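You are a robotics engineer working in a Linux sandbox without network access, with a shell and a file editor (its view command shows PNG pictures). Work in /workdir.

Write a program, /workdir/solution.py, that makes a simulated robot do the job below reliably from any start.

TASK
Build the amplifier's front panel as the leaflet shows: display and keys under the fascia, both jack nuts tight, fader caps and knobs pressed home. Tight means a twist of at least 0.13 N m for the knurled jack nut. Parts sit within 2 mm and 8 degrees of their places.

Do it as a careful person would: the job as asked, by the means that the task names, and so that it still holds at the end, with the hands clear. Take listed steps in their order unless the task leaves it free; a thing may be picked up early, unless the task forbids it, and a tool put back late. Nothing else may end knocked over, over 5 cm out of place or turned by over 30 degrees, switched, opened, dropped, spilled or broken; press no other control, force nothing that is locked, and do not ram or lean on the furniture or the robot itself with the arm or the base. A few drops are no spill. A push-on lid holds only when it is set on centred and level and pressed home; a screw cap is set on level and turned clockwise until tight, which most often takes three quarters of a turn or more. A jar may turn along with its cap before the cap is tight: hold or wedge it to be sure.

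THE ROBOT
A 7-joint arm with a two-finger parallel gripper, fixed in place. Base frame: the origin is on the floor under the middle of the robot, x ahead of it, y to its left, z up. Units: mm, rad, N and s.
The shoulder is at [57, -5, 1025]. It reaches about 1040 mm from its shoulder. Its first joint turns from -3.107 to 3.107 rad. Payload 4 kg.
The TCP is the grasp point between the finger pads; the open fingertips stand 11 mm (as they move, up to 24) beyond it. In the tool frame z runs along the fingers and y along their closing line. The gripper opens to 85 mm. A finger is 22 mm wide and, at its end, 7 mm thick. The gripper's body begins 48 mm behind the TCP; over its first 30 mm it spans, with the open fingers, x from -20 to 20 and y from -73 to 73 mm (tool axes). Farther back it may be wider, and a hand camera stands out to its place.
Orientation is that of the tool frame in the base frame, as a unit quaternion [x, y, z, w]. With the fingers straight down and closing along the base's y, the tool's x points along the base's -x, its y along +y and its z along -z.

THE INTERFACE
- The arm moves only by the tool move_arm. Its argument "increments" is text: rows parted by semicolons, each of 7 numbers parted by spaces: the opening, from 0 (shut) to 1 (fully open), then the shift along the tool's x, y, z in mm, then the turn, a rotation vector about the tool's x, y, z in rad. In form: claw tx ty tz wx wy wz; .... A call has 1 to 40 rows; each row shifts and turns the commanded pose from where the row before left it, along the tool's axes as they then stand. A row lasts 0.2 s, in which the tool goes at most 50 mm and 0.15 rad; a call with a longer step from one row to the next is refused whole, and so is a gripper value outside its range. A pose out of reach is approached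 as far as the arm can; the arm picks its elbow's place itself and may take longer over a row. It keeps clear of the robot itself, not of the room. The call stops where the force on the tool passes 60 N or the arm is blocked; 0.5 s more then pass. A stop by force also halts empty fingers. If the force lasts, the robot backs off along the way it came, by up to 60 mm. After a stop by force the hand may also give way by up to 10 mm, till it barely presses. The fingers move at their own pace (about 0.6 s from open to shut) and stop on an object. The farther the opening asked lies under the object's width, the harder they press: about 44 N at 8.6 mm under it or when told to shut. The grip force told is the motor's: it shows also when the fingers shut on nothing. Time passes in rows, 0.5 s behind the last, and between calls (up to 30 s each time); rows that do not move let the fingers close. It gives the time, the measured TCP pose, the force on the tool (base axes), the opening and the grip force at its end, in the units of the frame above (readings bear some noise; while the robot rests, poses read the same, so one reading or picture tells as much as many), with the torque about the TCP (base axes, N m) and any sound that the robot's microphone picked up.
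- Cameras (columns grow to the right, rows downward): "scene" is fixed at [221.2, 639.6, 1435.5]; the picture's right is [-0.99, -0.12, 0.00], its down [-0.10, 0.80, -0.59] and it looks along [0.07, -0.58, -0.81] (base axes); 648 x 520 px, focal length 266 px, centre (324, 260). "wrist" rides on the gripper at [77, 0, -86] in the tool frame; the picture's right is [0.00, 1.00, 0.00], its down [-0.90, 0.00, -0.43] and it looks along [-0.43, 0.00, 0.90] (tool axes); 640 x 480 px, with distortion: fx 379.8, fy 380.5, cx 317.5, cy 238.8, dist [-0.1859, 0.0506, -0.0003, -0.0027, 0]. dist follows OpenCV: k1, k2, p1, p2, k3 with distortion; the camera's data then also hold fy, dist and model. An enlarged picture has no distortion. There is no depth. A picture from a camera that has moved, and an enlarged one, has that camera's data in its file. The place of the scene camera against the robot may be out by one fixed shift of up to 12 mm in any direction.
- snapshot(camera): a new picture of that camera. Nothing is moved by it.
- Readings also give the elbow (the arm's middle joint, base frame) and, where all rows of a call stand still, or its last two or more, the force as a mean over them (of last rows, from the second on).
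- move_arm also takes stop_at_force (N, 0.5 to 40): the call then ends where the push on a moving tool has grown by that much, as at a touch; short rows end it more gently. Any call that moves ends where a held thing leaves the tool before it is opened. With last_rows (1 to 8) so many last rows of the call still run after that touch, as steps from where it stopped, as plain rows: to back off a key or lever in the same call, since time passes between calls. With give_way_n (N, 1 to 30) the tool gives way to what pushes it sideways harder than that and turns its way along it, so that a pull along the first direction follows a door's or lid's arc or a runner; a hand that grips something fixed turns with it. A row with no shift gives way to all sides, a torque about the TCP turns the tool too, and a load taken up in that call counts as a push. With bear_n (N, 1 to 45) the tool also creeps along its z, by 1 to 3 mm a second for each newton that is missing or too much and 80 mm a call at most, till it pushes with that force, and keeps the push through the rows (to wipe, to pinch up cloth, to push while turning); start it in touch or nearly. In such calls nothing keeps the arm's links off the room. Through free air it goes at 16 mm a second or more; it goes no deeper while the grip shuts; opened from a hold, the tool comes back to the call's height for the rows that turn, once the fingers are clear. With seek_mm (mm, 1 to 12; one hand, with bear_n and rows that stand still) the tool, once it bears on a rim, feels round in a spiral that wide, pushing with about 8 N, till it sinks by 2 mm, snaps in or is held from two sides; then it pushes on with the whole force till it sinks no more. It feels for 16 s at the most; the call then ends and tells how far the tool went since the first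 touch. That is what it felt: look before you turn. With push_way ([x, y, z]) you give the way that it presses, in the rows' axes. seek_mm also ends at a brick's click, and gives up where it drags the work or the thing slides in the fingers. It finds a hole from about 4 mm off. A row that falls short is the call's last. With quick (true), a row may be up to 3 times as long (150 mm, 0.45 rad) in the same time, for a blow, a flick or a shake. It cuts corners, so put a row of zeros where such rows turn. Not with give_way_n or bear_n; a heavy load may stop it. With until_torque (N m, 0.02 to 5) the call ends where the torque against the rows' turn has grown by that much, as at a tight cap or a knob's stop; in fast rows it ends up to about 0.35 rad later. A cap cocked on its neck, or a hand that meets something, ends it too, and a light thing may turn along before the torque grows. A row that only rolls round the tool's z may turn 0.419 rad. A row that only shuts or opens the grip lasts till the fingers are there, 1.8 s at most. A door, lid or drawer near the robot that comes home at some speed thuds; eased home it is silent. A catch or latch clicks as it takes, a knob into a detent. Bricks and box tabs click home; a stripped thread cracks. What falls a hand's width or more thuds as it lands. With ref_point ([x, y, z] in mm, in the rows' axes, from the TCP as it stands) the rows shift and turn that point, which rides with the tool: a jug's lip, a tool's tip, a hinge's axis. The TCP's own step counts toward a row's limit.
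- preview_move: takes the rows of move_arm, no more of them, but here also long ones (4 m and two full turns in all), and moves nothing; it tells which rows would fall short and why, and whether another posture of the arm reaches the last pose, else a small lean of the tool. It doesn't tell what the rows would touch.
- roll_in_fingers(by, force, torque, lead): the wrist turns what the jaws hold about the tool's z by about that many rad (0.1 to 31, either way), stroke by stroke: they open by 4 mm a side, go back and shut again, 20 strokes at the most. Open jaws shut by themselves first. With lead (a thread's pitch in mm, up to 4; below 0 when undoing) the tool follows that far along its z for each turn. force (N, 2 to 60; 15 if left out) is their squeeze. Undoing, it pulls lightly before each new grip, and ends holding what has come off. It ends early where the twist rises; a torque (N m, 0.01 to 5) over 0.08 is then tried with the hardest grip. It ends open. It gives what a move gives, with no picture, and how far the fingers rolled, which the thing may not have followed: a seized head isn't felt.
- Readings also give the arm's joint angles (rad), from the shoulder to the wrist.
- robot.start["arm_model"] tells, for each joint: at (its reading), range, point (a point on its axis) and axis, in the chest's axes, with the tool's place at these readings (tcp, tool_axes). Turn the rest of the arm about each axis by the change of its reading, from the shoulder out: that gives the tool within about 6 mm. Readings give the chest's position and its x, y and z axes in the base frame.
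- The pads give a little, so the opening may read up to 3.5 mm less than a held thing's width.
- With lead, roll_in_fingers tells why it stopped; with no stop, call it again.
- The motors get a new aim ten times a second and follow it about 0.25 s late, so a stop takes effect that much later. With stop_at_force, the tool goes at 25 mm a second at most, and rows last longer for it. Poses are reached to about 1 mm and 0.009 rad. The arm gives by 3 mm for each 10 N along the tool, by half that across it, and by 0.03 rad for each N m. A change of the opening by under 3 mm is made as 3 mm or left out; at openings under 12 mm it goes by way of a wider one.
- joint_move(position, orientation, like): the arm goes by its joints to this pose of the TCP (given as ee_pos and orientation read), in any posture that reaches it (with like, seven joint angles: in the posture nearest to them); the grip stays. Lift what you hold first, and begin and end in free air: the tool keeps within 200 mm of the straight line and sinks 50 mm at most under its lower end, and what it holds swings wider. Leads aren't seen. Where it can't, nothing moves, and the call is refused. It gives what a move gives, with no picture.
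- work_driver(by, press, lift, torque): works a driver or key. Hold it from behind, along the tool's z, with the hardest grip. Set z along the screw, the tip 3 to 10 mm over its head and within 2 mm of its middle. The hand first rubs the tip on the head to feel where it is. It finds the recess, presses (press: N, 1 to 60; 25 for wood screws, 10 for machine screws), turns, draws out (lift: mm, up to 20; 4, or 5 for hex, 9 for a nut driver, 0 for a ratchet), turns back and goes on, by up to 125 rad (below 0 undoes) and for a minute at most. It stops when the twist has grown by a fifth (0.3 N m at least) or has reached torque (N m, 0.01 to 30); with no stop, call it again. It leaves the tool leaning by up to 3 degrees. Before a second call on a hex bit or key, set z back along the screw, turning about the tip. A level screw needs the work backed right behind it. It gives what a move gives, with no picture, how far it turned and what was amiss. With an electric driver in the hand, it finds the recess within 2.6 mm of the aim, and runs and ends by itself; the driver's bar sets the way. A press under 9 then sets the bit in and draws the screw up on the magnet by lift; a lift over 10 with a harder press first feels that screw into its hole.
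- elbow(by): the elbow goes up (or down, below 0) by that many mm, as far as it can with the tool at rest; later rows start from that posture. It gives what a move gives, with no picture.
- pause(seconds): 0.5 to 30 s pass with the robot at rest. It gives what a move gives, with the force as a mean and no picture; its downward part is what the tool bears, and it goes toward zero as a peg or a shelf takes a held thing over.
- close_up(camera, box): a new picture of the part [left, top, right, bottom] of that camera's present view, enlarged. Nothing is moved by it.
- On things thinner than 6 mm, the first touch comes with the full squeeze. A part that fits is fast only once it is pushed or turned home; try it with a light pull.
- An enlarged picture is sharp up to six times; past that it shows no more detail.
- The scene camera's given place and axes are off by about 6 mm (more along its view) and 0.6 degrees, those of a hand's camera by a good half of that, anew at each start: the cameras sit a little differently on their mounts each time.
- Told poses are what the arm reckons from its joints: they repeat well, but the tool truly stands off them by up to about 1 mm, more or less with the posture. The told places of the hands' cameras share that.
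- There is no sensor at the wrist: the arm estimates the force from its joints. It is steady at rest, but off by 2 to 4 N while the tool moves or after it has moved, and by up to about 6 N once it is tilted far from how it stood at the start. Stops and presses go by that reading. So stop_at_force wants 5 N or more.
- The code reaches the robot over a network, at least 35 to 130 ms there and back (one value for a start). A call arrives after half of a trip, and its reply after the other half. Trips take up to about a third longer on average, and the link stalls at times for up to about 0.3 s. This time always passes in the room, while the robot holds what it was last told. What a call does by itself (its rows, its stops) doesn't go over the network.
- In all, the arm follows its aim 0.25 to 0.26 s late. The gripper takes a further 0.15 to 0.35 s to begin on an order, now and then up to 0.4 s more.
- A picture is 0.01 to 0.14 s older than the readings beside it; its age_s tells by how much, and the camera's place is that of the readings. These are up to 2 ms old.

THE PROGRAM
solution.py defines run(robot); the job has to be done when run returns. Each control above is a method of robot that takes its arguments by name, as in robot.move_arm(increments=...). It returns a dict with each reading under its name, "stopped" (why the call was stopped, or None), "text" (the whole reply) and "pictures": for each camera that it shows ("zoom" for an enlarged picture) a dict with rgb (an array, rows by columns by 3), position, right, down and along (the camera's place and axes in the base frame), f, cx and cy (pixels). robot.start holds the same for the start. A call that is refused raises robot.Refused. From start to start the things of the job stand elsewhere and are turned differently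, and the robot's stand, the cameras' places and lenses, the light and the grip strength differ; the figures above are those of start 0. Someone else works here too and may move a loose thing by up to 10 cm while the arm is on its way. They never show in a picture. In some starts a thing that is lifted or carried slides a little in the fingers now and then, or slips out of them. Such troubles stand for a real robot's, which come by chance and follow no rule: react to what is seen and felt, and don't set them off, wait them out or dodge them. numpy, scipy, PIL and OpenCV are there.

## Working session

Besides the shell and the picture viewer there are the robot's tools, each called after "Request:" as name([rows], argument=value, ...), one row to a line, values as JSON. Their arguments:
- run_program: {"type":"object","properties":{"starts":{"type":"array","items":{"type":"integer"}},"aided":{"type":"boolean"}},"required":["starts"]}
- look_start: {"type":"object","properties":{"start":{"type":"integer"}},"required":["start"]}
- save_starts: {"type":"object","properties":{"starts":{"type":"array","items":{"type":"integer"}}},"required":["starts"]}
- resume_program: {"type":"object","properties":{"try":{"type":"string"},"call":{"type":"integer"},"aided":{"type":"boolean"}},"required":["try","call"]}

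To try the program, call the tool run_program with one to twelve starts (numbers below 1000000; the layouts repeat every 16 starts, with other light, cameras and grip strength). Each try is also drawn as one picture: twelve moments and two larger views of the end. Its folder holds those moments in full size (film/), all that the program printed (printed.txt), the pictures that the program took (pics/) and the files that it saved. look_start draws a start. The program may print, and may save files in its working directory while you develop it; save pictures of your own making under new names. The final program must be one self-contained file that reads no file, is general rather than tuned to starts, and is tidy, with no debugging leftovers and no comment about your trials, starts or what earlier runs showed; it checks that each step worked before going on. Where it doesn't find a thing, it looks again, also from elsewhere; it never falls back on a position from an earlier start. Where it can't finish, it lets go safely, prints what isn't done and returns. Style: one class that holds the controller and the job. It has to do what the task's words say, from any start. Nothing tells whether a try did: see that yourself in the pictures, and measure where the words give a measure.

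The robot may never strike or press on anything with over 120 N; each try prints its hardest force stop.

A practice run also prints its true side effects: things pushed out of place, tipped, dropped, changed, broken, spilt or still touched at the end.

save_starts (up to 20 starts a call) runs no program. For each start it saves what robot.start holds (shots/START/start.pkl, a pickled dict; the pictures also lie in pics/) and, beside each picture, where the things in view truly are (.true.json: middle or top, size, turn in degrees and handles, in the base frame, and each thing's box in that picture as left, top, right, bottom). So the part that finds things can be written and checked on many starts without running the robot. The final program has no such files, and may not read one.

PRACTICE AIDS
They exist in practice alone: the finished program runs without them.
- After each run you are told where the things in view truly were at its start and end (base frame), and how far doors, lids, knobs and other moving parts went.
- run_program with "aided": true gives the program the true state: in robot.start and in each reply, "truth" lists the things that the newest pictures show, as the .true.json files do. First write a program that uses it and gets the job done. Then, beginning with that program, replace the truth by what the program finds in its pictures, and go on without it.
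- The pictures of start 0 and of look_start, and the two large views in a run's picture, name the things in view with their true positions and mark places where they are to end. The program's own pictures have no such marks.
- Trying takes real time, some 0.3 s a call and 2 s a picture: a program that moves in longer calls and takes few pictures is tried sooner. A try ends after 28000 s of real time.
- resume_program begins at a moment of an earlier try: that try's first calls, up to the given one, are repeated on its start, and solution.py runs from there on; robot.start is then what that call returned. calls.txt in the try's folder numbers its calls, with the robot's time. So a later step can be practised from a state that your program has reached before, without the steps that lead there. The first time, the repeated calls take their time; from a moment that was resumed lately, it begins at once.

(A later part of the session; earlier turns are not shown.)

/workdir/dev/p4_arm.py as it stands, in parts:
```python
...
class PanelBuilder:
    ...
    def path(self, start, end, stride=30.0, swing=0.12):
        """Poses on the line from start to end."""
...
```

Request:
run_program(starts=[2000,2001,2002,2003,2004,2005,2006,2007,2008,2009,2010,2011])

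```text
start 2000: the program ran to its end; ended at 1186 s after 812 calls; force stops 0; side effects: none; picture: runs/031_start2000/film.png
truly, at the start (base frame, mm): fascia plate middle [499.0, 289.0, 766.0], turned -39.0 degrees; display module middle [319.0, 229.0, 749.0], turned 131.0 degrees; fader cap middle [354.0, 311.0, 756.0], turned -3.0 degrees; fader cap middle [384.0, 283.0, 756.0], turned -75.0 degrees; fader cap middle [439.0, 215.0, 756.0], turned -35.0 degrees; fader cap middle [481.0, 181.0, 756.0], turned -43.0 degrees; fader cap middle [524.0, 146.0, 756.0], turned -39.0 degrees; tone knob middle [721.0, 204.0, 758.0], turned -39.0 degrees; tone knob middle [758.0, 148.0, 758.0], turned -39.0 degrees; tone knob middle [682.0, 133.0, 758.0], turned -39.0 degrees; volume knob middle [784.0, 250.0, 759.0], turned -39.0 degrees
truly, at the end (base frame, mm): fascia plate middle [583.0, 391.0, 802.0], turned -39.0 degrees; display module middle [539.0, 454.0, 783.0], turned -39.0 degrees; key cap middle [500.0, 486.0, 787.0], turned -130.0 degrees; key cap middle [505.0, 425.0, 787.0], turned -39.0 degrees; key cap middle [525.0, 409.0, 787.0], turned -39.0 degrees; key cap middle [545.0, 392.0, 787.0], turned -129.0 degrees; key cap middle [565.0, 376.0, 787.0], turned 141.0 degrees; knurled jack nut middle [658.0, 300.0, 792.0], turned -98.0 degrees; knurled jack nut middle [479.0, 447.0, 792.0], turned -67.0 degrees; fader cap middle [593.0, 405.0, 796.0], turned -39.0 degrees; fader cap middle [580.0, 426.0, 796.0], turned -39.0 degrees; fader cap middle [609.0, 386.0, 796.0], turned -39.0 degrees; fader cap middle [632.0, 376.0, 796.0], turned -39.0 degrees; fader cap middle [655.0, 367.0, 796.0], turned -39.0 degrees; tone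 knob middle [589.0, 357.0, 799.0], turned -39.0 degrees; tone knob middle [612.0, 338.0, 799.0], turned -54.0 degrees
The front panel is built.

start 2001: the program ran to its end; ended at 1357 s after 872 calls; force stops 0; side effects: none; picture: runs/031_start2001/film.png
truly, at the start (base frame, mm): fascia plate middle [544.0, 237.0, 766.0], turned -40.0 degrees; display module middle [291.0, 271.0, 752.0], turned 126.0 degrees; key cap middle [402.0, 551.0, 758.0], turned -45.0 degrees; key cap middle [440.0, 519.0, 758.0], turned -40.0 degrees; key cap middle [466.0, 498.0, 758.0], turned -21.0 degrees; key cap middle [386.0, 492.0, 758.0], turned -45.0 degrees; key cap middle [435.0, 465.0, 758.0], turned -169.0 degrees; knurled jack nut middle [320.0, 437.0, 753.0], turned -40.0 degrees; knurled jack nut middle [379.0, 387.0, 753.0], turned 72.0 degrees; fader cap middle [386.0, 254.0, 756.0], turned 59.0 degrees; fader cap middle [428.0, 214.0, 756.0], turned -23.0 degrees; fader cap middle [483.0, 164.0, 756.0], turned -36.0 degrees; fader cap middle [526.0, 129.0, 756.0], turned -44.0 degrees; fader cap middle [568.0, 94.0, 756.0], turned -40.0 degrees; tone knob middle [765.0, 151.0, 758.0], turned -40.0 degrees; tone knob middle [785.0, 97.0, 758.0], turned 142.0 degrees
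truly, at the end (base frame, mm): fascia plate middle [630.0, 337.0, 802.0], turned -40.0 degrees; display module middle [586.0, 401.0, 783.0], turned -40.0 degrees; key cap middle [548.0, 433.0, 787.0], turned -129.0 degrees; key cap middle [552.0, 372.0, 787.0], turned -129.0 degrees; key cap middle [572.0, 356.0, 787.0], turned -129.0 degrees; key cap middle [592.0, 339.0, 787.0], turned -129.0 degrees; key cap middle [612.0, 322.0, 787.0], turned 141.0 degrees; knurled jack nut middle [704.0, 246.0, 792.0], turned -101.0 degrees; knurled jack nut middle [526.0, 394.0, 792.0], turned 13.0 degrees; fader cap middle [655.0, 332.0, 796.0], turned -39.0 degrees; fader cap middle [640.0, 351.0, 796.0], turned -38.0 degrees; fader cap middle [678.0, 322.0, 796.0], turned -40.0 degrees; fader cap middle [701.0, 313.0, 796.0], turned -39.0 degrees; fader cap middle [626.0, 373.0, 796.0], turned -39.0 degrees; tone knob middle [635.0, 303.0, 799.0], turned -46.0 degrees; tone knob middle [658.0, 284.0, 799.0], turned 128.0 degrees
The front panel is built.

start 2002: the program ran to its end; ended at 1075 s after 751 calls; force stops 0; side effects: none; picture: runs/031_start2002/film.png
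truly, at the start (base frame, mm): fascia plate middle [312.0, 455.0, 766.0], turned 2.0 degrees; display module middle [-50.0, 437.0, 753.0], turned 45.0 degrees; key cap middle [-3.0, 594.0, 758.0], turned -3.0 degrees; key cap middle [47.0, 596.0, 758.0], turned 2.0 degrees; key cap middle [97.0, 598.0, 758.0], turned 7.0 degrees; key cap middle [24.0, 540.0, 758.0], turned -3.0 degrees; key cap middle [74.0, 542.0, 758.0], turned 2.0 degrees; knurled jack nut middle [12.0, 455.0, 753.0], turned 2.0 degrees; knurled jack nut middle [69.0, 445.0, 753.0], turned 61.0 degrees; fader cap middle [220.0, 361.0, 756.0], turned -16.0 degrees; fader cap middle [260.0, 358.0, 756.0], turned 2.0 degrees; fader cap middle [303.0, 365.0, 756.0], turned -86.0 degrees; fader cap middle [370.0, 362.0, 756.0], turned -2.0 degrees; fader cap middle [425.0, 364.0, 756.0], turned 2.0 degrees; tone knob middle [534.0, 537.0, 758.0], turned 2.0 degrees; tone knob middle [600.0, 520.0, 758.0], turned 2.0 degrees
truly, at the end (base frame, mm): fascia plate middle [308.0, 586.0, 802.0], turned 2.0 degrees; display module middle [234.0, 605.0, 783.0], turned 2.0 degrees; key cap middle [184.0, 604.0, 787.0], turned -89.0 degrees; key cap middle [227.0, 561.0, 787.0], turned 1.0 degrees; key cap middle [253.0, 562.0, 787.0], turned 2.0 degrees; key cap middle [279.0, 562.0, 787.0], turned -89.0 degrees; key cap middle [305.0, 563.0, 787.0], turned -89.0 degrees; knurled jack nut middle [425.0, 566.0, 792.0], turned -39.0 degrees; knurled jack nut middle [193.0, 560.0, 792.0], turned 27.0 degrees; fader cap middle [307.0, 603.0, 796.0], turned 2.0 degrees; fader cap middle [331.0, 599.0, 796.0], turned 1.0 degrees; fader cap middle [355.0, 606.0, 796.0], turned -179.0 degrees; fader cap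 middle [378.0, 615.0, 796.0], turned 1.0 degrees; fader cap middle [283.0, 610.0, 796.0], turned 2.0 degrees; tone knob middle [335.0, 564.0, 799.0], turned 18.0 degrees; tone knob middle [365.0, 565.0, 799.0], turned -13.0 degrees
The front panel is built.

start 2003: the program ran to its end; ended at 1573 s after 982 calls; force stops 0; side effects: none; picture: runs/031_start2003/film.png
truly, at the start (base frame, mm): fascia plate middle [607.0, 174.0, 766.0], turned -44.0 degrees; display module middle [542.0, 551.0, 747.0], turned 103.0 degrees; key cap middle [498.0, 487.0, 758.0], turned 8.0 degrees; key cap middle [524.0, 462.0, 758.0], turned -44.0 degrees; key cap middle [560.0, 428.0, 758.0], turned -39.0 degrees; key cap middle [448.0, 446.0, 758.0], turned -3.0 degrees; key cap middle [504.0, 405.0, 758.0], turned -44.0 degrees; knurled jack nut middle [399.0, 405.0, 753.0], turned 112.0 degrees; knurled jack nut middle [445.0, 344.0, 753.0], turned -44.0 degrees; fader cap middle [462.0, 182.0, 756.0], turned -48.0 degrees; fader cap middle [501.0, 144.0, 756.0], turned -44.0 degrees; fader cap middle [531.0, 118.0, 756.0], turned -104.0 degrees; fader cap middle [581.0, 67.0, 756.0], turned -48.0 degrees; fader cap middle [620.0, 29.0, 756.0], turned -44.0 degrees; tone knob middle [821.0, 72.0, 758.0], turned -44.0 degrees; tone knob middle [854.0, 12.0, 758.0], turned -44.0 degrees
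truly, at the end (base frame, mm): fascia plate middle [698.0, 268.0, 802.0], turned -44.0 degrees; display module middle [660.0, 335.0, 783.0], turned -44.0 degrees; key cap middle [624.0, 370.0, 787.0], turned -44.0 degrees; key cap middle [624.0, 309.0, 787.0], turned 46.0 degrees; key cap middle [642.0, 291.0, 787.0], turned -44.0 degrees; key cap middle [661.0, 273.0, 787.0], turned -134.0 degrees; key cap middle [680.0, 255.0, 787.0], turned -134.0 degrees; knurled jack nut middle [766.0, 171.0, 792.0], turned 56.0 degrees; knurled jack nut middle [599.0, 332.0, 792.0], turned -70.0 degrees; fader cap middle [768.0, 239.0, 796.0], turned 136.0 degrees; fader cap middle [746.0, 250.0, 796.0], turned -44.0 degrees; fader cap middle [723.0, 261.0, 796.0], turned 136.0 degrees; fader cap middle [710.0, 281.0, 796.0], turned -44.0 degrees; fader cap middle [698.0, 304.0, 796.0], turned -44.0 degrees; tone knob middle [587.0, 143.0, 758.0], turned -74.0 degrees; tone knob middle [854.0, 12.0, 758.0], turned -44.0 degrees
Stopped: the tone knob would not go on. Not done: blue tone knob, green tone knob, red tone knob, volume knob.

start 2004: the program ran to its end; ended at 1180 s after 801 calls; force stops 1, the hardest at 60 N; side effects: none; picture: runs/031_start2004/film.png
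truly, at the start (base frame, mm): fascia plate middle [581.0, 187.0, 766.0], turned -47.0 degrees; display module middle [370.0, 185.0, 747.0], turned -39.0 degrees; key cap middle [480.0, 517.0, 758.0], turned -52.0 degrees; key cap middle [514.0, 480.0, 758.0], turned -47.0 degrees; key cap middle [548.0, 443.0, 758.0], turned -42.0 degrees; key cap middle [457.0, 461.0, 758.0], turned -52.0 degrees; key cap middle [492.0, 406.0, 758.0], turned 148.0 degrees; knurled jack nut middle [385.0, 414.0, 753.0], turned -47.0 degrees; knurled jack nut middle [429.0, 367.0, 753.0], turned -47.0 degrees; fader cap middle [436.0, 203.0, 756.0], turned -51.0 degrees; fader cap middle [474.0, 163.0, 756.0], turned -47.0 degrees; fader cap middle [511.0, 123.0, 756.0], turned -43.0 degrees; fader cap middle [548.0, 82.0, 756.0], turned -51.0 degrees; fader cap middle [566.0, 48.0, 756.0], turned -157.0 degrees; tone knob middle [789.0, 73.0, 758.0], turned -47.0 degrees; tone knob middle [830.0, -2.0, 758.0], turned 22.0 degrees
truly, at the end (base frame, mm): fascia plate middle [678.0, 276.0, 802.0], turned -47.0 degrees; display module middle [643.0, 345.0, 783.0], turned -47.0 degrees; key cap middle [609.0, 382.0, 787.0], turned -137.0 degrees; key cap middle [606.0, 321.0, 787.0], turned -138.0 degrees; key cap middle [623.0, 302.0, 787.0], turned -47.0 degrees; key cap middle [641.0, 283.0, 787.0], turned -137.0 degrees; key cap middle [659.0, 264.0, 787.0], turned 42.0 degrees; knurled jack nut middle [582.0, 346.0, 792.0], turned -90.0 degrees; knurled jack nut middle [740.0, 176.0, 792.0], turned -74.0 degrees; fader cap middle [679.0, 312.0, 796.0], turned -47.0 degrees; fader cap middle [690.0, 289.0, 796.0], turned -48.0 degrees; fader cap middle [703.0, 268.0,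 796.0], turned -48.0 degrees; fader cap middle [724.0, 255.0, 796.0], turned -48.0 degrees; fader cap middle [746.0, 243.0, 796.0], turned 133.0 degrees; tone knob middle [679.0, 242.0, 799.0], turned -46.0 degrees; tone knob middle [699.0, 220.0, 799.0], turned 8.0 degrees
The front panel is built.

start 2005: the program ran to its end; ended at 1086 s after 729 calls; force stops 0; side effects: none; picture: runs/031_start2005/film.png
truly, at the start (base frame, mm): fascia plate middle [529.0, 132.0, 766.0], turned -51.0 degrees; display module middle [383.0, 434.0, 758.0], turned 31.0 degrees; key cap middle [448.0, 466.0, 758.0], turned -56.0 degrees; key cap middle [480.0, 428.0, 758.0], turned -51.0 degrees; key cap middle [512.0, 389.0, 758.0], turned -46.0 degrees; key cap middle [422.0, 412.0, 758.0], turned -56.0 degrees; key cap middle [453.0, 374.0, 758.0], turned -51.0 degrees; knurled jack nut middle [346.0, 370.0, 753.0], turned -51.0 degrees; knurled jack nut middle [380.0, 334.0, 753.0], turned 22.0 degrees; fader cap middle [386.0, 156.0, 756.0], turned -55.0 degrees; fader cap middle [421.0, 114.0, 756.0], turned -51.0 degrees; fader cap middle [456.0, 71.0, 756.0], turned -47.0 degrees; fader cap middle [491.0, 29.0, 756.0], turned -55.0 degrees; fader cap middle [519.0, 5.0, 756.0], turned 154.0 degrees; tone knob middle [730.0, 6.0, 758.0], turned -51.0 degrees; tone knob middle [756.0, -57.0, 758.0], turned -51.0 degrees
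truly, at the end (base frame, mm): fascia plate middle [631.0, 216.0, 802.0], turned -51.0 degrees; display module middle [601.0, 286.0, 783.0], turned -51.0 degrees; key cap middle [569.0, 325.0, 787.0], turned -141.0 degrees; key cap middle [562.0, 265.0, 787.0], turned -51.0 degrees; key cap middle [578.0, 245.0, 787.0], turned -51.0 degrees; key cap middle [595.0, 225.0, 787.0], turned -141.0 degrees; key cap middle [611.0, 204.0, 787.0], turned -141.0 degrees; knurled jack nut middle [540.0, 291.0, 792.0], turned -92.0 degrees; knurled jack nut middle [687.0, 112.0, 792.0], turned -19.0 degrees; fader cap middle [635.0, 251.0, 796.0], turned -51.0 degrees; fader cap middle [644.0, 227.0, 796.0], turned -51.0 degrees; fader cap middle [655.0, 206.0, 796.0], turned -51.0 degrees; fader cap middle [697.0, 178.0, 796.0], turned -51.0 degrees; fader cap middle [676.0, 192.0, 796.0], turned 129.0 degrees; tone knob middle [630.0, 181.0, 799.0], turned -35.0 degrees; tone knob middle [649.0, 158.0, 799.0], turned -66.0 degrees
The front panel is built.

start 2006: the program ran to its end; ended at 1083 s after 733 calls; force stops 0; side effects: none; picture: runs/031_start2006/film.png
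truly, at the start (base frame, mm): fascia plate middle [318.0, 400.0, 766.0], turned -6.0 degrees; display module middle [108.0, 304.0, 758.0], turned -156.0 degrees; key cap middle [27.0, 583.0, 758.0], turned -11.0 degrees; key cap middle [76.0, 578.0, 758.0], turned -6.0 degrees; key cap middle [126.0, 572.0, 758.0], turned -1.0 degrees; key cap middle [45.0, 526.0, 758.0], turned -11.0 degrees; key cap middle [79.0, 517.0, 758.0], turned 81.0 degrees; knurled jack nut middle [21.0, 443.0, 753.0], turned -6.0 degrees; knurled jack nut middle [86.0, 436.0, 753.0], turned -6.0 degrees; fader cap middle [198.0, 317.0, 756.0], turned -10.0 degrees; fader cap middle [253.0, 311.0, 756.0], turned -6.0 degrees; fader cap middle [307.0, 305.0, 756.0], turned -2.0 degrees; fader cap middle [362.0, 299.0, 756.0], turned -10.0 degrees; fader cap middle [417.0, 293.0, 756.0], turned -6.0 degrees; tone knob middle [550.0, 449.0, 758.0], turned -6.0 degrees; tone knob middle [605.0, 429.0, 758.0], turned 80.0 degrees
truly, at the end (base frame, mm): fascia plate middle [332.0, 530.0, 802.0], turned -6.0 degrees; display module middle [262.0, 560.0, 783.0], turned -6.0 degrees; key cap middle [212.0, 565.0, 787.0], turned -96.0 degrees; key cap middle [248.0, 517.0, 787.0], turned -6.0 degrees; key cap middle [274.0, 514.0, 787.0], turned -6.0 degrees; key cap middle [300.0, 511.0, 787.0], turned 174.0 degrees; key cap middle [326.0, 508.0, 787.0], turned -7.0 degrees; knurled jack nut middle [445.0, 495.0, 792.0], turned -66.0 degrees; knurled jack nut middle [215.0, 520.0, 792.0], turned -34.0 degrees; fader cap middle [333.0, 548.0, 796.0], turned -6.0 degrees; fader cap middle [310.0, 558.0, 796.0], turned -6.0 degrees; fader cap middle [357.0, 540.0, 796.0], turned -6.0 degrees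; fader cap middle [406.0, 550.0, 796.0], turned -6.0 degrees; fader cap middle [381.0, 544.0, 796.0], turned -6.0 degrees; tone knob middle [356.0, 505.0, 799.0], turned 8.0 degrees; tone knob middle [386.0, 502.0, 799.0], turned 64.0 degrees
The front panel is built.

start 2007: the program ran to its end; ended at 1068 s after 755 calls; force stops 0; side effects: none; picture: runs/031_start2007/film.png
truly, at the start (base frame, mm): fascia plate middle [564.0, 163.0, 766.0], turned -42.0 degrees; display module middle [358.0, 157.0, 753.0], turned -70.0 degrees; key cap middle [432.0, 482.0, 758.0], turned -47.0 degrees; key cap middle [469.0, 448.0, 758.0], turned -42.0 degrees; key cap middle [507.0, 415.0, 758.0], turned -37.0 degrees; key cap middle [414.0, 424.0, 758.0], turned -47.0 degrees; key cap middle [451.0, 391.0, 758.0], turned -42.0 degrees; knurled jack nut middle [346.0, 370.0, 753.0], turned -42.0 degrees; knurled jack nut middle [377.0, 337.0, 753.0], turned -75.0 degrees; fader cap middle [433.0, 156.0, 756.0], turned -116.0 degrees; fader cap middle [483.0, 128.0, 756.0], turned 128.0 degrees; fader cap middle [500.0, 92.0, 756.0], turned -38.0 degrees; fader cap middle [542.0, 56.0, 756.0], turned -46.0 degrees; fader cap middle [589.0, 34.0, 756.0], turned -41.0 degrees; tone knob middle [782.0, 70.0, 758.0], turned -42.0 degrees; tone knob middle [817.0, 12.0, 758.0], turned -42.0 degrees
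truly, at the end (base frame, mm): fascia plate middle [652.0, 260.0, 802.0], turned -41.0 degrees; display module middle [611.0, 326.0, 783.0], turned -42.0 degrees; key cap middle [573.0, 359.0, 787.0], turned -131.0 degrees; key cap middle [575.0, 299.0, 787.0], turned -42.0 degrees; key cap middle [595.0, 281.0, 787.0], turned -41.0 degrees; key cap middle [614.0, 264.0, 787.0], turned -131.0 degrees; key cap middle [634.0, 247.0, 787.0], turned -131.0 degrees; knurled jack nut middle [724.0, 167.0, 792.0], turned -87.0 degrees; knurled jack nut middle [550.0, 321.0, 792.0], turned -103.0 degrees; fader cap middle [650.0, 297.0, 796.0], turned -41.0 degrees; fader cap middle [663.0, 275.0, 796.0], turned 139.0 degrees; fader cap middle [677.0, 255.0, 796.0], turned -41.0 degrees; fader cap middle [723.0, 235.0, 796.0], turned -41.0 degrees; fader cap middle [700.0, 244.0, 796.0], turned -41.0 degrees; tone knob middle [656.0, 227.0, 799.0], turned -26.0 degrees; tone knob middle [679.0, 207.0, 799.0], turned -57.0 degrees
The front panel is built.

start 2008: the program ran to its end; ended at 1161 s after 790 calls; force stops 0; side effects: none; picture: runs/031_start2008/film.png
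truly, at the start (base frame, mm): fascia plate middle [441.0, -183.0, 766.0], turned -85.0 degrees; display module middle [277.0, -6.0, 753.0], turned -42.0 degrees; key cap middle [563.0, 139.0, 758.0], turned -90.0 degrees; key cap middle [567.0, 89.0, 758.0], turned -85.0 degrees; key cap middle [572.0, 39.0, 758.0], turned -80.0 degrees; key cap middle [510.0, 109.0, 758.0], turned -90.0 degrees; key cap middle [515.0, 59.0, 758.0], turned -85.0 degrees; knurled jack nut middle [424.0, 116.0, 753.0], turned -85.0 degrees; knurled jack nut middle [418.0, 59.0, 753.0], turned -1.0 degrees; fader cap middle [337.0, -82.0, 756.0], turned -89.0 degrees; fader cap middle [342.0, -137.0, 756.0], turned -85.0 degrees; fader cap middle [340.0, -165.0, 756.0], turned -132.0 degrees; fader cap middle [339.0, -256.0, 756.0], turned -163.0 degrees; fader cap middle [356.0, -301.0, 756.0], turned -85.0 degrees; tone knob middle [536.0, -401.0, 758.0], turned -85.0 degrees; tone knob middle [522.0, -467.0, 758.0], turned -85.0 degrees
truly, at the end (base frame, mm): fascia plate middle [572.0, -172.0, 802.0], turned -85.0 degrees; display module middle [587.0, -96.0, 783.0], turned -85.0 degrees; key cap middle [583.0, -46.0, 787.0], turned -175.0 degrees; key cap middle [543.0, -92.0, 787.0], turned -85.0 degrees; key cap middle [545.0, -118.0, 787.0], turned -85.0 degrees; key cap middle [547.0, -144.0, 787.0], turned -175.0 degrees; key cap middle [550.0, -170.0, 787.0], turned -175.0 degrees; knurled jack nut middle [560.0, -289.0, 792.0], turned -139.0 degrees; knurled jack nut middle [539.0, -58.0, 792.0], turned -31.0 degrees; fader cap middle [606.0, -240.0, 796.0], turned -85.0 degrees; fader cap middle [596.0, -217.0, 796.0], turned -85.0 degrees; fader cap middle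 [587.0, -194.0, 796.0], turned 95.0 degrees; fader cap middle [590.0, -169.0, 796.0], turned 95.0 degrees; fader cap middle [595.0, -145.0, 796.0], turned -85.0 degrees; tone knob middle [552.0, -200.0, 799.0], turned -70.0 degrees; tone knob middle [555.0, -230.0, 799.0], turned -100.0 degrees
The front panel is built.

start 2009: the program ran to its end; ended at 1239 s after 803 calls; force stops 0; side effects: none; picture: runs/031_start2009/film.png
truly, at the start (base frame, mm): fascia plate middle [622.0, 138.0, 766.0], turned -47.0 degrees; display module middle [403.0, 172.0, 753.0], turned 29.0 degrees; key cap middle [518.0, 466.0, 758.0], turned -52.0 degrees; key cap middle [553.0, 430.0, 758.0], turned -47.0 degrees; key cap middle [606.0, 395.0, 758.0], turned 82.0 degrees; key cap middle [506.0, 419.0, 758.0], turned -163.0 degrees; key cap middle [551.0, 378.0, 758.0], turned 50.0 degrees; knurled jack nut middle [421.0, 343.0, 753.0], turned -171.0 degrees; knurled jack nut middle [468.0, 316.0, 753.0], turned -47.0 degrees; fader cap middle [480.0, 177.0, 756.0], turned 132.0 degrees; fader cap middle [511.0, 143.0, 756.0], turned -74.0 degrees; fader cap middle [554.0, 94.0, 756.0], turned -21.0 degrees; fader cap middle [591.0, 33.0, 756.0], turned -51.0 degrees; fader cap middle [629.0, -7.0, 756.0], turned -47.0 degrees; tone knob middle [831.0, 26.0, 758.0], turned -47.0 degrees; tone knob middle [861.0, -35.0, 758.0], turned -47.0 degrees
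truly, at the end (base frame, mm): fascia plate middle [716.0, 229.0, 802.0], turned -47.0 degrees; display module middle [682.0, 297.0, 783.0], turned -47.0 degrees; key cap middle [648.0, 333.0, 787.0], turned -137.0 degrees; key cap middle [645.0, 273.0, 787.0], turned -47.0 degrees; key cap middle [662.0, 254.0, 787.0], turned -47.0 degrees; key cap middle [680.0, 235.0, 787.0], turned 134.0 degrees; key cap middle [698.0, 216.0, 787.0], turned -46.0 degrees; knurled jack nut middle [621.0, 297.0, 792.0], turned 163.0 degrees; knurled jack nut middle [781.0, 129.0, 792.0], turned -95.0 degrees; fader cap middle [729.0, 241.0, 796.0], turned 134.0 degrees; fader cap middle [719.0, 264.0, 796.0], turned -46.0 degrees; fader cap middle [742.0, 220.0, 796.0], turned -47.0 degrees; fader cap middle [764.0, 208.0, 796.0], turned -47.0 degrees; fader cap middle [786.0, 196.0, 796.0], turned -47.0 degrees; tone knob middle [719.0, 194.0, 799.0], turned -47.0 degrees; tone knob middle [739.0, 172.0, 799.0], turned -61.0 degrees
The front panel is built.

start 2010: the program ran to its end; ended at 1098 s after 748 calls; force stops 0; side effects: none; picture: runs/031_start2010/film.png
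truly, at the start (base frame, mm): fascia plate middle [373.0, -329.0, 766.0], turned -96.0 degrees; display module middle [376.0, -7.0, 758.0], turned 99.0 degrees; key cap middle [555.0, -37.0, 758.0], turned -101.0 degrees; key cap middle [550.0, -86.0, 758.0], turned -96.0 degrees; key cap middle [544.0, -136.0, 758.0], turned -91.0 degrees; key cap middle [498.0, -56.0, 758.0], turned -101.0 degrees; key cap middle [501.0, -108.0, 758.0], turned -7.0 degrees; knurled jack nut middle [415.0, -32.0, 753.0], turned -96.0 degrees; knurled jack nut middle [408.0, -96.0, 753.0], turned -96.0 degrees; fader cap middle [290.0, -209.0, 756.0], turned -100.0 degrees; fader cap middle [284.0, -264.0, 756.0], turned -96.0 degrees; fader cap middle [278.0, -319.0, 756.0], turned -92.0 degrees; fader cap middle [272.0, -373.0, 756.0], turned -100.0 degrees; fader cap middle [267.0, -428.0, 756.0], turned -96.0 degrees; tone knob middle [396.0, -623.0, 758.0], turned -96.0 degrees; tone knob middle [347.0, -551.0, 758.0], turned -99.0 degrees
truly, at the end (base frame, mm): fascia plate middle [503.0, -344.0, 802.0], turned -96.0 degrees; display module middle [533.0, -273.0, 783.0], turned -96.0 degrees; key cap middle [538.0, -223.0, 787.0], turned 174.0 degrees; key cap middle [490.0, -260.0, 787.0], turned -96.0 degrees; key cap middle [487.0, -286.0, 787.0], turned -96.0 degrees; key cap middle [484.0, -311.0, 787.0], turned 174.0 degrees; key cap middle [481.0, -337.0, 787.0], turned -96.0 degrees; knurled jack nut middle [493.0, -226.0, 792.0], turned -139.0 degrees; knurled jack nut middle [468.0, -457.0, 792.0], turned -141.0 degrees; fader cap middle [531.0, -322.0, 796.0], turned -96.0 degrees; fader cap middle [521.0, -345.0, 796.0], turned -96.0 degrees; fader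 cap middle [513.0, -368.0, 796.0], turned -96.0 degrees; fader cap middle [523.0, -417.0, 796.0], turned -96.0 degrees; fader cap middle [518.0, -393.0, 796.0], turned -96.0 degrees; tone knob middle [478.0, -367.0, 799.0], turned -80.0 degrees; tone knob middle [475.0, -397.0, 799.0], turned -98.0 degrees
The front panel is built.

start 2011: the program ran to its end; ended at 1286 s after 885 calls; force stops 0; side effects: none; picture: runs/031_start2011/film.png
truly, at the start (base frame, mm): fascia plate middle [560.0, 258.0, 766.0], turned -41.0 degrees; display module middle [419.0, 392.0, 758.0], turned 56.0 degrees; key cap middle [424.0, 575.0, 758.0], turned -46.0 degrees; key cap middle [462.0, 542.0, 758.0], turned -41.0 degrees; key cap middle [500.0, 509.0, 758.0], turned -36.0 degrees; key cap middle [407.0, 517.0, 758.0], turned -46.0 degrees; key cap middle [445.0, 484.0, 758.0], turned -41.0 degrees; knurled jack nut middle [349.0, 460.0, 753.0], turned -79.0 degrees; knurled jack nut middle [389.0, 420.0, 753.0], turned -41.0 degrees; fader cap middle [423.0, 276.0, 756.0], turned 23.0 degrees; fader cap middle [444.0, 244.0, 756.0], turned 104.0 degrees; fader cap middle [481.0, 237.0, 756.0], turned -141.0 degrees; fader cap middle [550.0, 163.0, 756.0], turned 157.0 degrees; fader cap middle [582.0, 137.0, 756.0], turned -32.0 degrees; tone knob middle [779.0, 167.0, 758.0], turned -41.0 degrees; tone knob middle [815.0, 110.0, 758.0], turned -41.0 degrees
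truly, at the end (base frame, mm): fascia plate middle [647.0, 358.0, 802.0], turned -41.0 degrees; display module middle [605.0, 423.0, 783.0], turned -41.0 degrees; key cap middle [567.0, 455.0, 787.0], turned -131.0 degrees; key cap middle [570.0, 395.0, 787.0], turned -41.0 degrees; key cap middle [590.0, 378.0, 787.0], turned -41.0 degrees; key cap middle [610.0, 361.0, 787.0], turned -131.0 degrees; key cap middle [629.0, 344.0, 787.0], turned -131.0 degrees; knurled jack nut middle [720.0, 265.0, 792.0], turned -141.0 degrees; knurled jack nut middle [545.0, 417.0, 792.0], turned -67.0 degrees; fader cap middle [719.0, 332.0, 796.0], turned -41.0 degrees; fader cap middle [695.0, 342.0, 796.0], turned -41.0 degrees; fader cap middle [673.0, 352.0, 796.0], turned 139.0 degrees; fader cap middle [658.0, 372.0, 796.0], turned 139.0 degrees; fader cap middle [645.0, 394.0, 796.0], turned -41.0 degrees; tone knob middle [652.0, 324.0, 799.0], turned -40.0 degrees; tone knob middle [675.0, 304.0, 799.0], turned 28.0 degrees
The front panel is built.
```

```bash
cd /workdir; ls runs/031_start2003; ls runs/031_start2003/pics | tail -5; grep -n -i -E "stop|force" runs/031_start2004/calls.txt | grep -v until_torque | head -20; head -5 runs/031_start2004/calls.txt | cut -c1-300
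```

```text
calls.txt
film
film.png
pics
printed.txt
solution.py
995_zoom.png
996_wrist.json
996_wrist.png
999_zoom.json
999_zoom.png
1 10.7 s joint_move
2 10.8 s snapshot
3 14.6 s move_arm
4 14.7 s snapshot
5 18.2 s move_arm
```

View /workdir/runs/031_start2003/film.png

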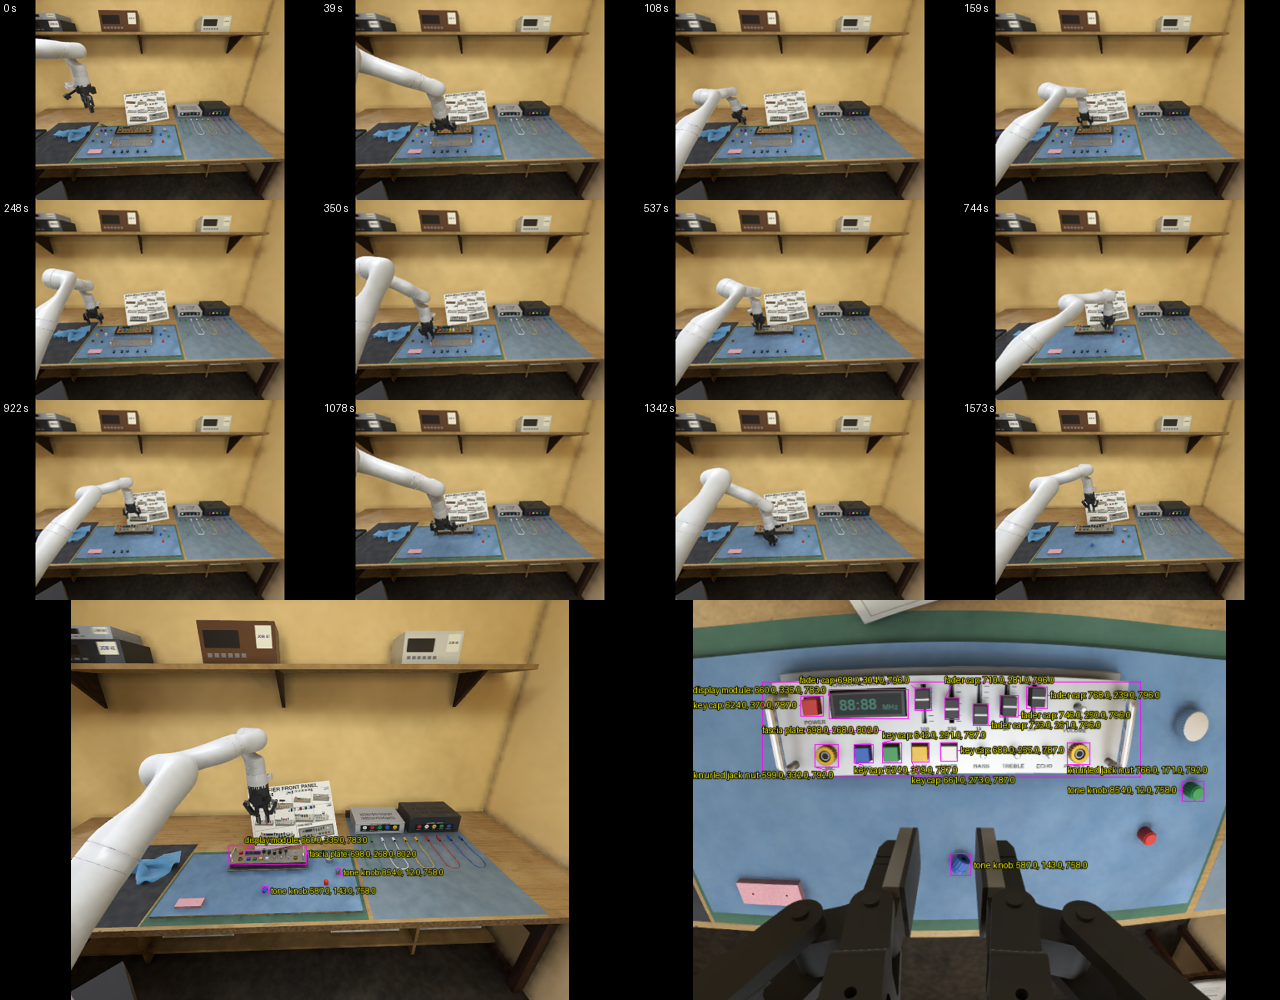

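```bash
cd /workdir; cat dev/p4_arm.py
```

```text
# ---------------------------------------------------------------- the arm

FULL_OPENING = 85.0
UPPER_ARM, FOREARM, HAND = 420.8, 314.4, 309.5
NEAR_REACH, FAR_REACH = 272.0, 716.0
CLEAR_HEIGHT = 125.0
TAKE_GAP, RELEASE_GAP = 11, 5
NUT_OPENING, NUT_GRIP = 24, tip_reach(18) - 3.5
TIGHT_TWIST, TWIST_DOUBT = 0.13, 0.09
HARDEST_PRESS = 45.0
DOWN = rigid(np.diag([-1.0, 1.0, -1.0]))


def pointing_down(yaw, pitch=0.0):
    """The tool's axes when its camera looks toward yaw; pitch swings the fingers toward the camera."""
    return turn(z=yaw) @ DOWN @ turn(y=pitch)


def righted(pose):
    """The tool's pose, leaning by 0.3 rad at most."""
    axis = unit(np.cross(UP, pose[:3, 2]))
    return rigid((turn(*axis * max(0.0, lean(pose @ DOWN) - 0.3)) @ pose)[:3, :3], pose[:3, 3])


def increments(poses, claws):
    rows = [(claw, *six_of(inverse(a) @ b)) for claw, a, b in zip(claws, poses, poses[1:])]
    return "; ".join(" ".join(f"{value:.5f}" for value in row) for row in rows)


class PanelBuilder:
    """Controls the robot and does the job."""

    def __init__(self, robot):
        self.robot = robot
        self.reading = robot.start
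        self.aim = self.tool
        self.claw = min(1.0, robot.start["width"] / FULL_OPENING)
        joints = robot.start["arm_model"]["point"]
        self.shoulder = np.array([*joints[0][:2], joints[1][2]]) + robot.start["chest position"]
        self.lens = view_of(robot.start["pictures"]["wrist"])
        self.mounts = [inverse(self.tool) @ self.lens.told]
        self.mount_error = np.eye(4)
        self.panel = self.fascia = self.display = self.load = None
        self.covered = self.snapped = self.fallen = False
        self.unloaded = np.zeros(3)
        self.loose, self.mounted, self.earlier = [], [], []

    # ------------------------------------------------------------ moving

    @property
    def tool(self):
        return rigid(Rotation.from_quat(self.reading["orientation"]).as_matrix(), self.reading["ee_pos"])

    def wrist_of(self, pose):
        return pose[:3, 3] - HAND * pose[:3, 2] - self.shoulder

    def posture(self, pose):
        """The joint angles at a pose, with the elbow straight over the line from shoulder to wrist."""
        x, y, z = wrist = self.wrist_of(pose)
        distance, bearing = np.linalg.norm(wrist), math.atan2(y, x)
        elbow = math.acos(np.clip((distance ** 2 - UPPER_ARM ** 2 - FOREARM ** 2) / (2 * UPPER_ARM * FOREARM), -1, 1))
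        upper = math.acos(z / distance) - math.atan2(FOREARM * math.sin(elbow), UPPER_ARM + FOREARM * math.cos(elbow))
        hand = turn(y=-upper - elbow) @ turn(z=-bearing) @ pose
        return [bearing, upper, 0.0, elbow, -math.atan2(hand[1, 2], hand[0, 2]), lean(hand),
                math.atan2(hand[2, 1], hand[2, 0])]

    def overreach(self, pose):
        """1 if the wrist would lie too far out or be bent too much, -1 if too close in or too little, else 0."""
        distance = np.linalg.norm(self.wrist_of(pose))
        if not NEAR_REACH < distance < FAR_REACH:
            return np.sign(distance - NEAR_REACH)
        twist, bend = self.posture(pose)[4:6]
        return 1 if bend > 1.95 else -int(math.sin(bend) * math.cos(twist) < 0.12)

    def leaned_into_reach(self, pose, pivot):
        axis = unit(np.cross(pivot - self.shoulder, UP))
        swing = shift(*pivot) @ turn(*(axis * 0.01 * self.overreach(pose))) @ shift(*-pivot)
        for _ in range(70):
            if not self.overreach(pose):
                break
            pose = swing @ pose
        return pose

    def strain(self, pose):
        """How awkward a pose is for the arm; infinite beyond its limits."""
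        if lean(pose @ DOWN) > 1.2 or self.overreach(pose):
            return np.inf
        elbow, _, bend, roll = self.posture(pose)[3:]
        near_limits = np.maximum([0.6 - elbow, 2 * (bend - 1.75), 4 * (abs(roll) - 2.6)], 0)
        return np.inf if abs(roll) > 2.94 else lean(pose @ DOWN) + 0.04 * roll ** 2 + near_limits.sum()

    def take_posture(self, pose):
        """Go to a pose by the joints, if the robot can."""
        with contextlib.suppress(self.robot.Refused):
            self.reading = self.robot.joint_move(position=pose[:3, 3].tolist(), like=self.posture(pose),
                                                 orientation=Rotation.from_matrix(pose[:3, :3]).as_quat().tolist())
            self.aim = self.tool if self.reading["stopped"] else pose

    def yaw_between(self, start, end):
        """The turn about the upright from one pose to another, the way round that the last joint allows."""
        first, last = self.posture(start), self.posture(end)
        rough = last[6] - first[6] + wrap(last[0] - first[0])
        return rough + six_of(end @ inverse(turn(z=rough) @ start))[5]

    def path(self, start, end, stride=30.0, swing=0.12):
        """Poses on the line from start to end."""
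        yaw = self.yaw_between(start, end)
        tilt = six_of(end @ inverse(turn(z=yaw) @ start))[3:]
        way = end[:3, 3] - start[:3, 3]
        count = max(1, math.ceil(max(np.linalg.norm(way) / stride, np.linalg.norm(tilt + yaw * UP) / swing)))
        return [rigid((turn(*tilt * t) @ turn(z=yaw * t) @ start)[:3, :3], start[:3, 3] + way * t)
                for t in np.arange(1, count + 1) / count]

    def follow(self, poses, claws=None, **options):
        """Run the arm's aim through the poses; true if nothing stopped it."""
        claws = claws or [self.claw] * len(poses)
        self.claw = claws[-1]
        for first in range(0, len(poses), 40):
            rows = [self.aim] + poses[first:first + 40]
            self.reading = self.robot.move_arm(increments=increments(rows, claws[first:]), **options)
            for sound in re.findall(r"\b(snap|pop)\b", self.reading["text"]):
                self.snapped = sound == "snap"
            self.aim = self.tool if self.reading["stopped"] else rows[-1]
            if self.reading["stopped"]:
                return False
        return True

    def arrived(self):
        """Whether the tool, in free air, has got to its aim; the aim takes up what it lags by."""
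        lag = six_of(inverse(self.aim) @ self.tool)
        astray = np.linalg.norm(lag[:3]) > 4 or np.linalg.norm(lag[3:]) > 0.04
        note("  astray", lag * S, self.reading["joint angles"]) if astray else None  #D
        self.aim = self.aim @ motion(lag * (1 if astray else 0.7))
        return not astray

    def move(self, *stations, stride=30.0, swing=0.12, **options):
        """Move through free air; true if the arm got there."""
        poses = [self.aim]
        for station in stations:
            poses += self.path(poses[-1], station, stride, swing)
        return self.follow(poses[1:], **options) and self.arrived()

    def settle(self, pose, stride=10.0):
        """Move to a pose and correct what the arm misses it by."""
        for _ in range(4):
            self.move(pose, stride=stride)
            if np.linalg.norm((self.tool - pose)[:3, 3] * [1, 1, 0.4]) < 0.45:
                break

    def way_over(self, goal, height):
        """Stations from here to a goal, at least so high over the job board between them."""
        level = max(self.aim[2, 3], goal[2, 3], self.panel[2, 3] + height)
        stations = [shift(z=level - pose[2, 3]) @ righted(pose) for pose in (self.aim, goal)] + [goal]
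        return [self.leaned_into_reach(pose, pose[:3, 3]) for pose in stations]

    def travel(self, goal):
        """Go to a pose over everything on the bench; where the arm's posture has drifted, take it anew."""
        arrived = self.move(*self.way_over(goal, CLEAR_HEIGHT))
        drift = np.subtract(self.reading["joint angles"], self.posture(self.tool))
        if not self.reading["stopped"] and (not arrived or np.abs(drift[4:]).max() > 0.7):
            note("  posture", drift)  #D
            lifted, over, goal = self.way_over(goal, 190)
            self.move(lifted)
            self.take_posture(over)
            self.move(over, goal)

    def set_opening(self, opening):
        self.claw = float(np.clip(opening / FULL_OPENING, 0, 1))
        self.follow([self.aim])

    # ------------------------------------------------------------ looking

    @property
    def mount(self):
        """The hand camera's pose on the tool, as the robot tells it."""
        return self.mounts[0] @ motion(np.mean([six_of(inverse(self.mounts[0]) @ m) for m in self.mounts], 0))

    def look(self, point=None, width=None, opening=0.0):
        """A picture of the hand camera: all of it, or so many mm round a point."""
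        if point is None:
            picture = self.robot.snapshot(camera="wrist")["pictures"]["wrist"]
        else:
            seen = carry(inverse(self.tool @ self.mount @ self.mount_error), point)
            size = np.array(self.lens.rgb.shape[1::-1])
            half = size / 2 * min(1.0, self.lens.focal[0] * width / seen[2] / size[0])
            middle = np.clip(pixels(self.lens, seen), half, size - half)
            box = [int(value) for value in (*(middle - half), *(middle + half))]
            picture = self.robot.close_up(camera="wrist", box=box)["pictures"]["zoom"]
        view = view_of(picture)
        self.mounts.append(inverse(self.tool) @ view.told)
        view.panel, view.opening = self.panel, max(opening, self.reading["width"])
        view.tool = view.told @ inverse(self.mount)
        view.camera = view.told @ self.mount_error
        view.hand = moved(finger_hulls(view.opening, 0.0 if opening else 2.0), view.tool)
        return view

    def viewpoint(self, target, distance, yaw=-PI / 2, pitch=0.0, roll=0.0, rise=0.18):
        """A tool pose that shows a point, so far above the picture's middle; yaw is in the panel frame."""
        pose = rigid(self.panel[:3, :3]) @ pointing_down(yaw, pitch) @ turn(x=roll)
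        pose[:3, 3] = target - carry(pose @ self.mount, unit(np.array([0, -rise, 1])) * distance)
        return self.leaned_into_reach(pose, target)

    def find_panel(self):
        """Find the control board, first roughly and then by its edges."""
        views = [view_of(self.robot.start["pictures"]["scene"])]
        for x, distance in ((0, 400), (0, 460), (-120, 420), (120, 420), (0, 360)):
            self.panel = rough_panel(views)
            self.take_posture(self.viewpoint(carry(self.panel, (x, -60, 0)), distance, pitch=0.15))
            views.append(self.look())
            found = board_in(views[-1], board_in(views[-1], self.panel, 54).pose, 12)
            note("panel", round(found.support, 2), six_of(inverse(self.panel) @ found.pose) * S)  #D
            if found.support > 0.62:
                self.panel = found.pose
                return
        self.panel = None
        raise RuntimeError("the control board was not found")

    def calibrate(self):
        """Measure how the hand camera truly sits, and the panel frame, from views of the control board."""
        views, boards = [], []
        for distance in (190, 230):
            for yaw, pitch, roll in ((-PI, 0, 0), (-PI / 2, 0, 0.35), (-PI / 2, -0.4, 0), (-PI / 2, 0.3, 0),
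                                     (-PI / 2, 0, -0.35), (0, 0, 0), (-PI / 2, 0, 0)):
                self.move(self.viewpoint(carry(self.panel, (0, 0, 30)), distance, yaw, pitch, roll))
                view = self.look()
                board = board_in(view, self.panel, 18)
                note("cal %.2f" % board.support, end=" ")  #D
                if board.support > 0.68:
                    views.append(view)
                    boards.append(board)
            if len(views) >= 5:
                self.panel, self.mount_error = hand_eye(views, boards, self.panel)
                note(six_of(self.panel) * [1, 1, 1, 1e3, 1e3, 57.3], six_of(self.mount_error) * S)  #D
                return
        raise RuntimeError("the control board could not be measured")
```

```bash
cd /workdir; awk '$2>1000' runs/031_start2003/calls.txt | awk '{printf "%s:%s:%s ", $1,int($2),substr($4,1,1)}' | fold -w 220; echo; cat > /tmp/m.py <<'E'
import sys,glob,os,cv2,numpy as np
d=sys.argv[1]; a,b=int(sys.argv[2]),int(sys.argv[3]); cols=int(sys.argv[4]) if len(sys.argv)>4 else 8
F=sorted(glob.glob(f'/workdir/runs/{d}/pics/*.png'),key=lambda f:int(os.path.basename(f).split('_')[0]))
print(len(F))
F=F[a:b or None]; ims=[]
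w=1600//cols; h=w*3//4
for f in F:
    im=cv2.resize(cv2.imread(f),(w,h),interpolation=cv2.INTER_AREA); cv2.putText(im,os.path.basename(f).split('_')[0],(3,14),0,.5,(0,0,255),1); ims.append(im)
ims+=[np.zeros_like(ims[0])]*(-len(ims)%cols)
cv2.imwrite('/tmp/a.png',np.vstack([np.hstack(ims[i:i+cols]) for i in range(0,len(ims),cols)]))
E
cp /tmp/m.py dev/m.py; python dev/m.py 031_start2003 -100 0 10
```

```text
614:1001:m 615:1002:c 616:1005:m 617:1005:s 618:1005:c 619:1010:m 620:1010:c 621:1011:m 622:1012:m 623:1012:m 624:1014:m 625:1015:m 626:1017:m 627:1023:m 628:1024:c 629:1024:c 630:1025:m 631:1026:m 632:1027:m 633:1028:m 
634:1029:m 635:1030:m 636:1031:m 637:1032:m 638:1033:m 639:1034:m 640:1035:m 641:1036:m 642:1037:m 643:1038:m 644:1040:m 645:1041:m 646:1045:m 647:1045:c 648:1048:m 649:1048:s 650:1048:c 651:1051:m 652:1051:c 653:1052:m 
654:1053:m 655:1054:m 656:1054:m 657:1056:m 658:1057:m 659:1058:m 660:1060:m 661:1063:m 662:1064:m 663:1066:j 664:1068:m 665:1068:s 666:1070:m 667:1070:s 668:1072:m 669:1072:s 670:1075:m 671:1075:s 672:1078:m 673:1078:s 
674:1081:m 675:1081:s 676:1083:m 677:1083:s 678:1094:m 679:1095:c 680:1097:m 681:1097:c 682:1100:m 683:1100:c 684:1101:s 685:1113:m 686:1113:c 687:1114:m 688:1114:m 689:1116:m 690:1118:m 691:1119:m 692:1122:m 693:1122:c 
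694:1124:m 695:1125:m 696:1126:m 697:1127:m 698:1127:m 699:1128:m 700:1130:m 701:1131:m 702:1133:m 703:1133:s 704:1134:c 705:1136:m 706:1137:c 707:1139:m 708:1139:c 709:1141:m 710:1142:m 711:1144:j 712:1145:m 713:1145:c 
714:1147:s 715:1164:m 716:1164:c 717:1165:m 718:1167:m 719:1168:m 720:1169:m 721:1170:m 722:1170:c 723:1171:m 724:1172:m 725:1173:m 726:1174:m 727:1175:m 728:1176:m 729:1177:m 730:1178:m 731:1179:m 732:1182:m 733:1182:s 
734:1182:c 735:1184:m 736:1184:c 737:1186:m 738:1186:c 739:1189:m 740:1189:c 741:1190:s 742:1209:m 743:1209:c 744:1209:m 745:1211:m 746:1212:m 747:1213:m 748:1214:m 749:1214:c 750:1216:m 751:1217:m 752:1217:m 753:1218:m 
754:1219:m 755:1221:m 756:1222:m 757:1224:m 758:1224:s 759:1225:c 760:1227:m 761:1227:c 762:1229:m 763:1229:c 764:1231:m 765:1231:c 766:1233:s 767:1250:m 768:1250:c 769:1251:m 770:1253:m 771:1255:m 772:1256:m 773:1256:m 
774:1256:c 775:1258:m 776:1258:m 777:1259:m 778:1260:m 779:1261:m 780:1262:m 781:1263:m 782:1264:m 783:1265:m 784:1266:m 785:1267:m 786:1270:m 787:1270:s 788:1270:c 789:1272:m 790:1272:c 791:1274:m 792:1274:c 793:1277:m 
794:1277:c 795:1278:s 796:1295:m 797:1295:c 798:1296:m 799:1298:m 800:1299:m 801:1300:m 802:1301:m 803:1301:c 804:1302:m 805:1303:m 806:1304:m 807:1304:m 808:1305:m 809:1306:m 810:1307:m 811:1308:m 812:1309:m 813:1310:m 
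814:1313:m 815:1313:s 816:1313:c 817:1315:m 818:1315:c 819:1317:m 820:1317:c 821:1319:m 822:1320:c 823:1321:s 824:1337:m 825:1337:c 826:1338:m 827:1339:m 828:1339:m 829:1341:m 830:1342:m 831:1343:m 832:1344:m 833:1344:c 
834:1346:m 835:1346:m 836:1347:m 837:1348:m 838:1349:m 839:1350:m 840:1351:m 841:1352:m 842:1352:m 843:1354:m 844:1355:m 845:1357:m 846:1357:s 847:1358:c 848:1360:m 849:1360:c 850:1362:m 851:1362:c 852:1364:m 853:1364:c 
854:1365:s 855:1382:m 856:1382:c 857:1383:m 858:1385:m 859:1386:m 860:1387:m 861:1388:m 862:1388:c 863:1389:m 864:1390:m 865:1391:m 866:1392:m 867:1393:m 868:1394:m 869:1395:m 870:1398:m 871:1398:s 872:1398:c 873:1400:m 
874:1400:c 875:1402:m 876:1402:c 877:1405:m 878:1405:c 879:1406:s 880:1423:m 881:1423:c 882:1424:m 883:1424:m 884:1425:m 885:1427:m 886:1428:m 887:1429:m 888:1430:m 889:1430:c 890:1432:m 891:1432:m 892:1433:m 893:1434:m 
894:1435:m 895:1436:m 896:1437:m 897:1437:m 898:1439:m 899:1440:m 900:1443:m 901:1443:s 902:1443:c 903:1445:m 904:1445:c 905:1447:m 906:1447:c 907:1450:m 908:1450:c 909:1451:s 910:1468:m 911:1468:c 912:1469:m 913:1469:m 
914:1471:m 915:1472:m 916:1473:m 917:1474:m 918:1474:c 919:1475:m 920:1476:m 921:1477:m 922:1478:m 923:1479:m 924:1480:m 925:1481:m 926:1483:m 927:1485:m 928:1485:s 929:1486:c 930:1488:m 931:1488:c 932:1490:m 933:1490:c 
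934:1492:m 935:1492:c 936:1494:s 937:1510:m 938:1511:c 939:1512:m 940:1512:m 941:1513:m 942:1514:m 943:1516:m 944:1517:m 945:1518:m 946:1519:m 947:1519:c 948:1520:m 949:1521:m 950:1522:m 951:1523:m 952:1524:m 953:1525:m 
954:1527:m 955:1529:m 956:1529:s 957:1530:c 958:1531:m 959:1531:c 960:1533:m 961:1534:c 962:1536:m 963:1536:c 964:1537:s 965:1554:m 966:1554:c 967:1555:m 968:1557:m 969:1558:m 970:1559:m 971:1560:m 972:1560:c 973:1561:m 
974:1562:m 975:1563:m 976:1564:m 977:1565:m 978:1566:m 979:1567:m 980:1568:m 981:1569:m 982:1572:m 
225
```

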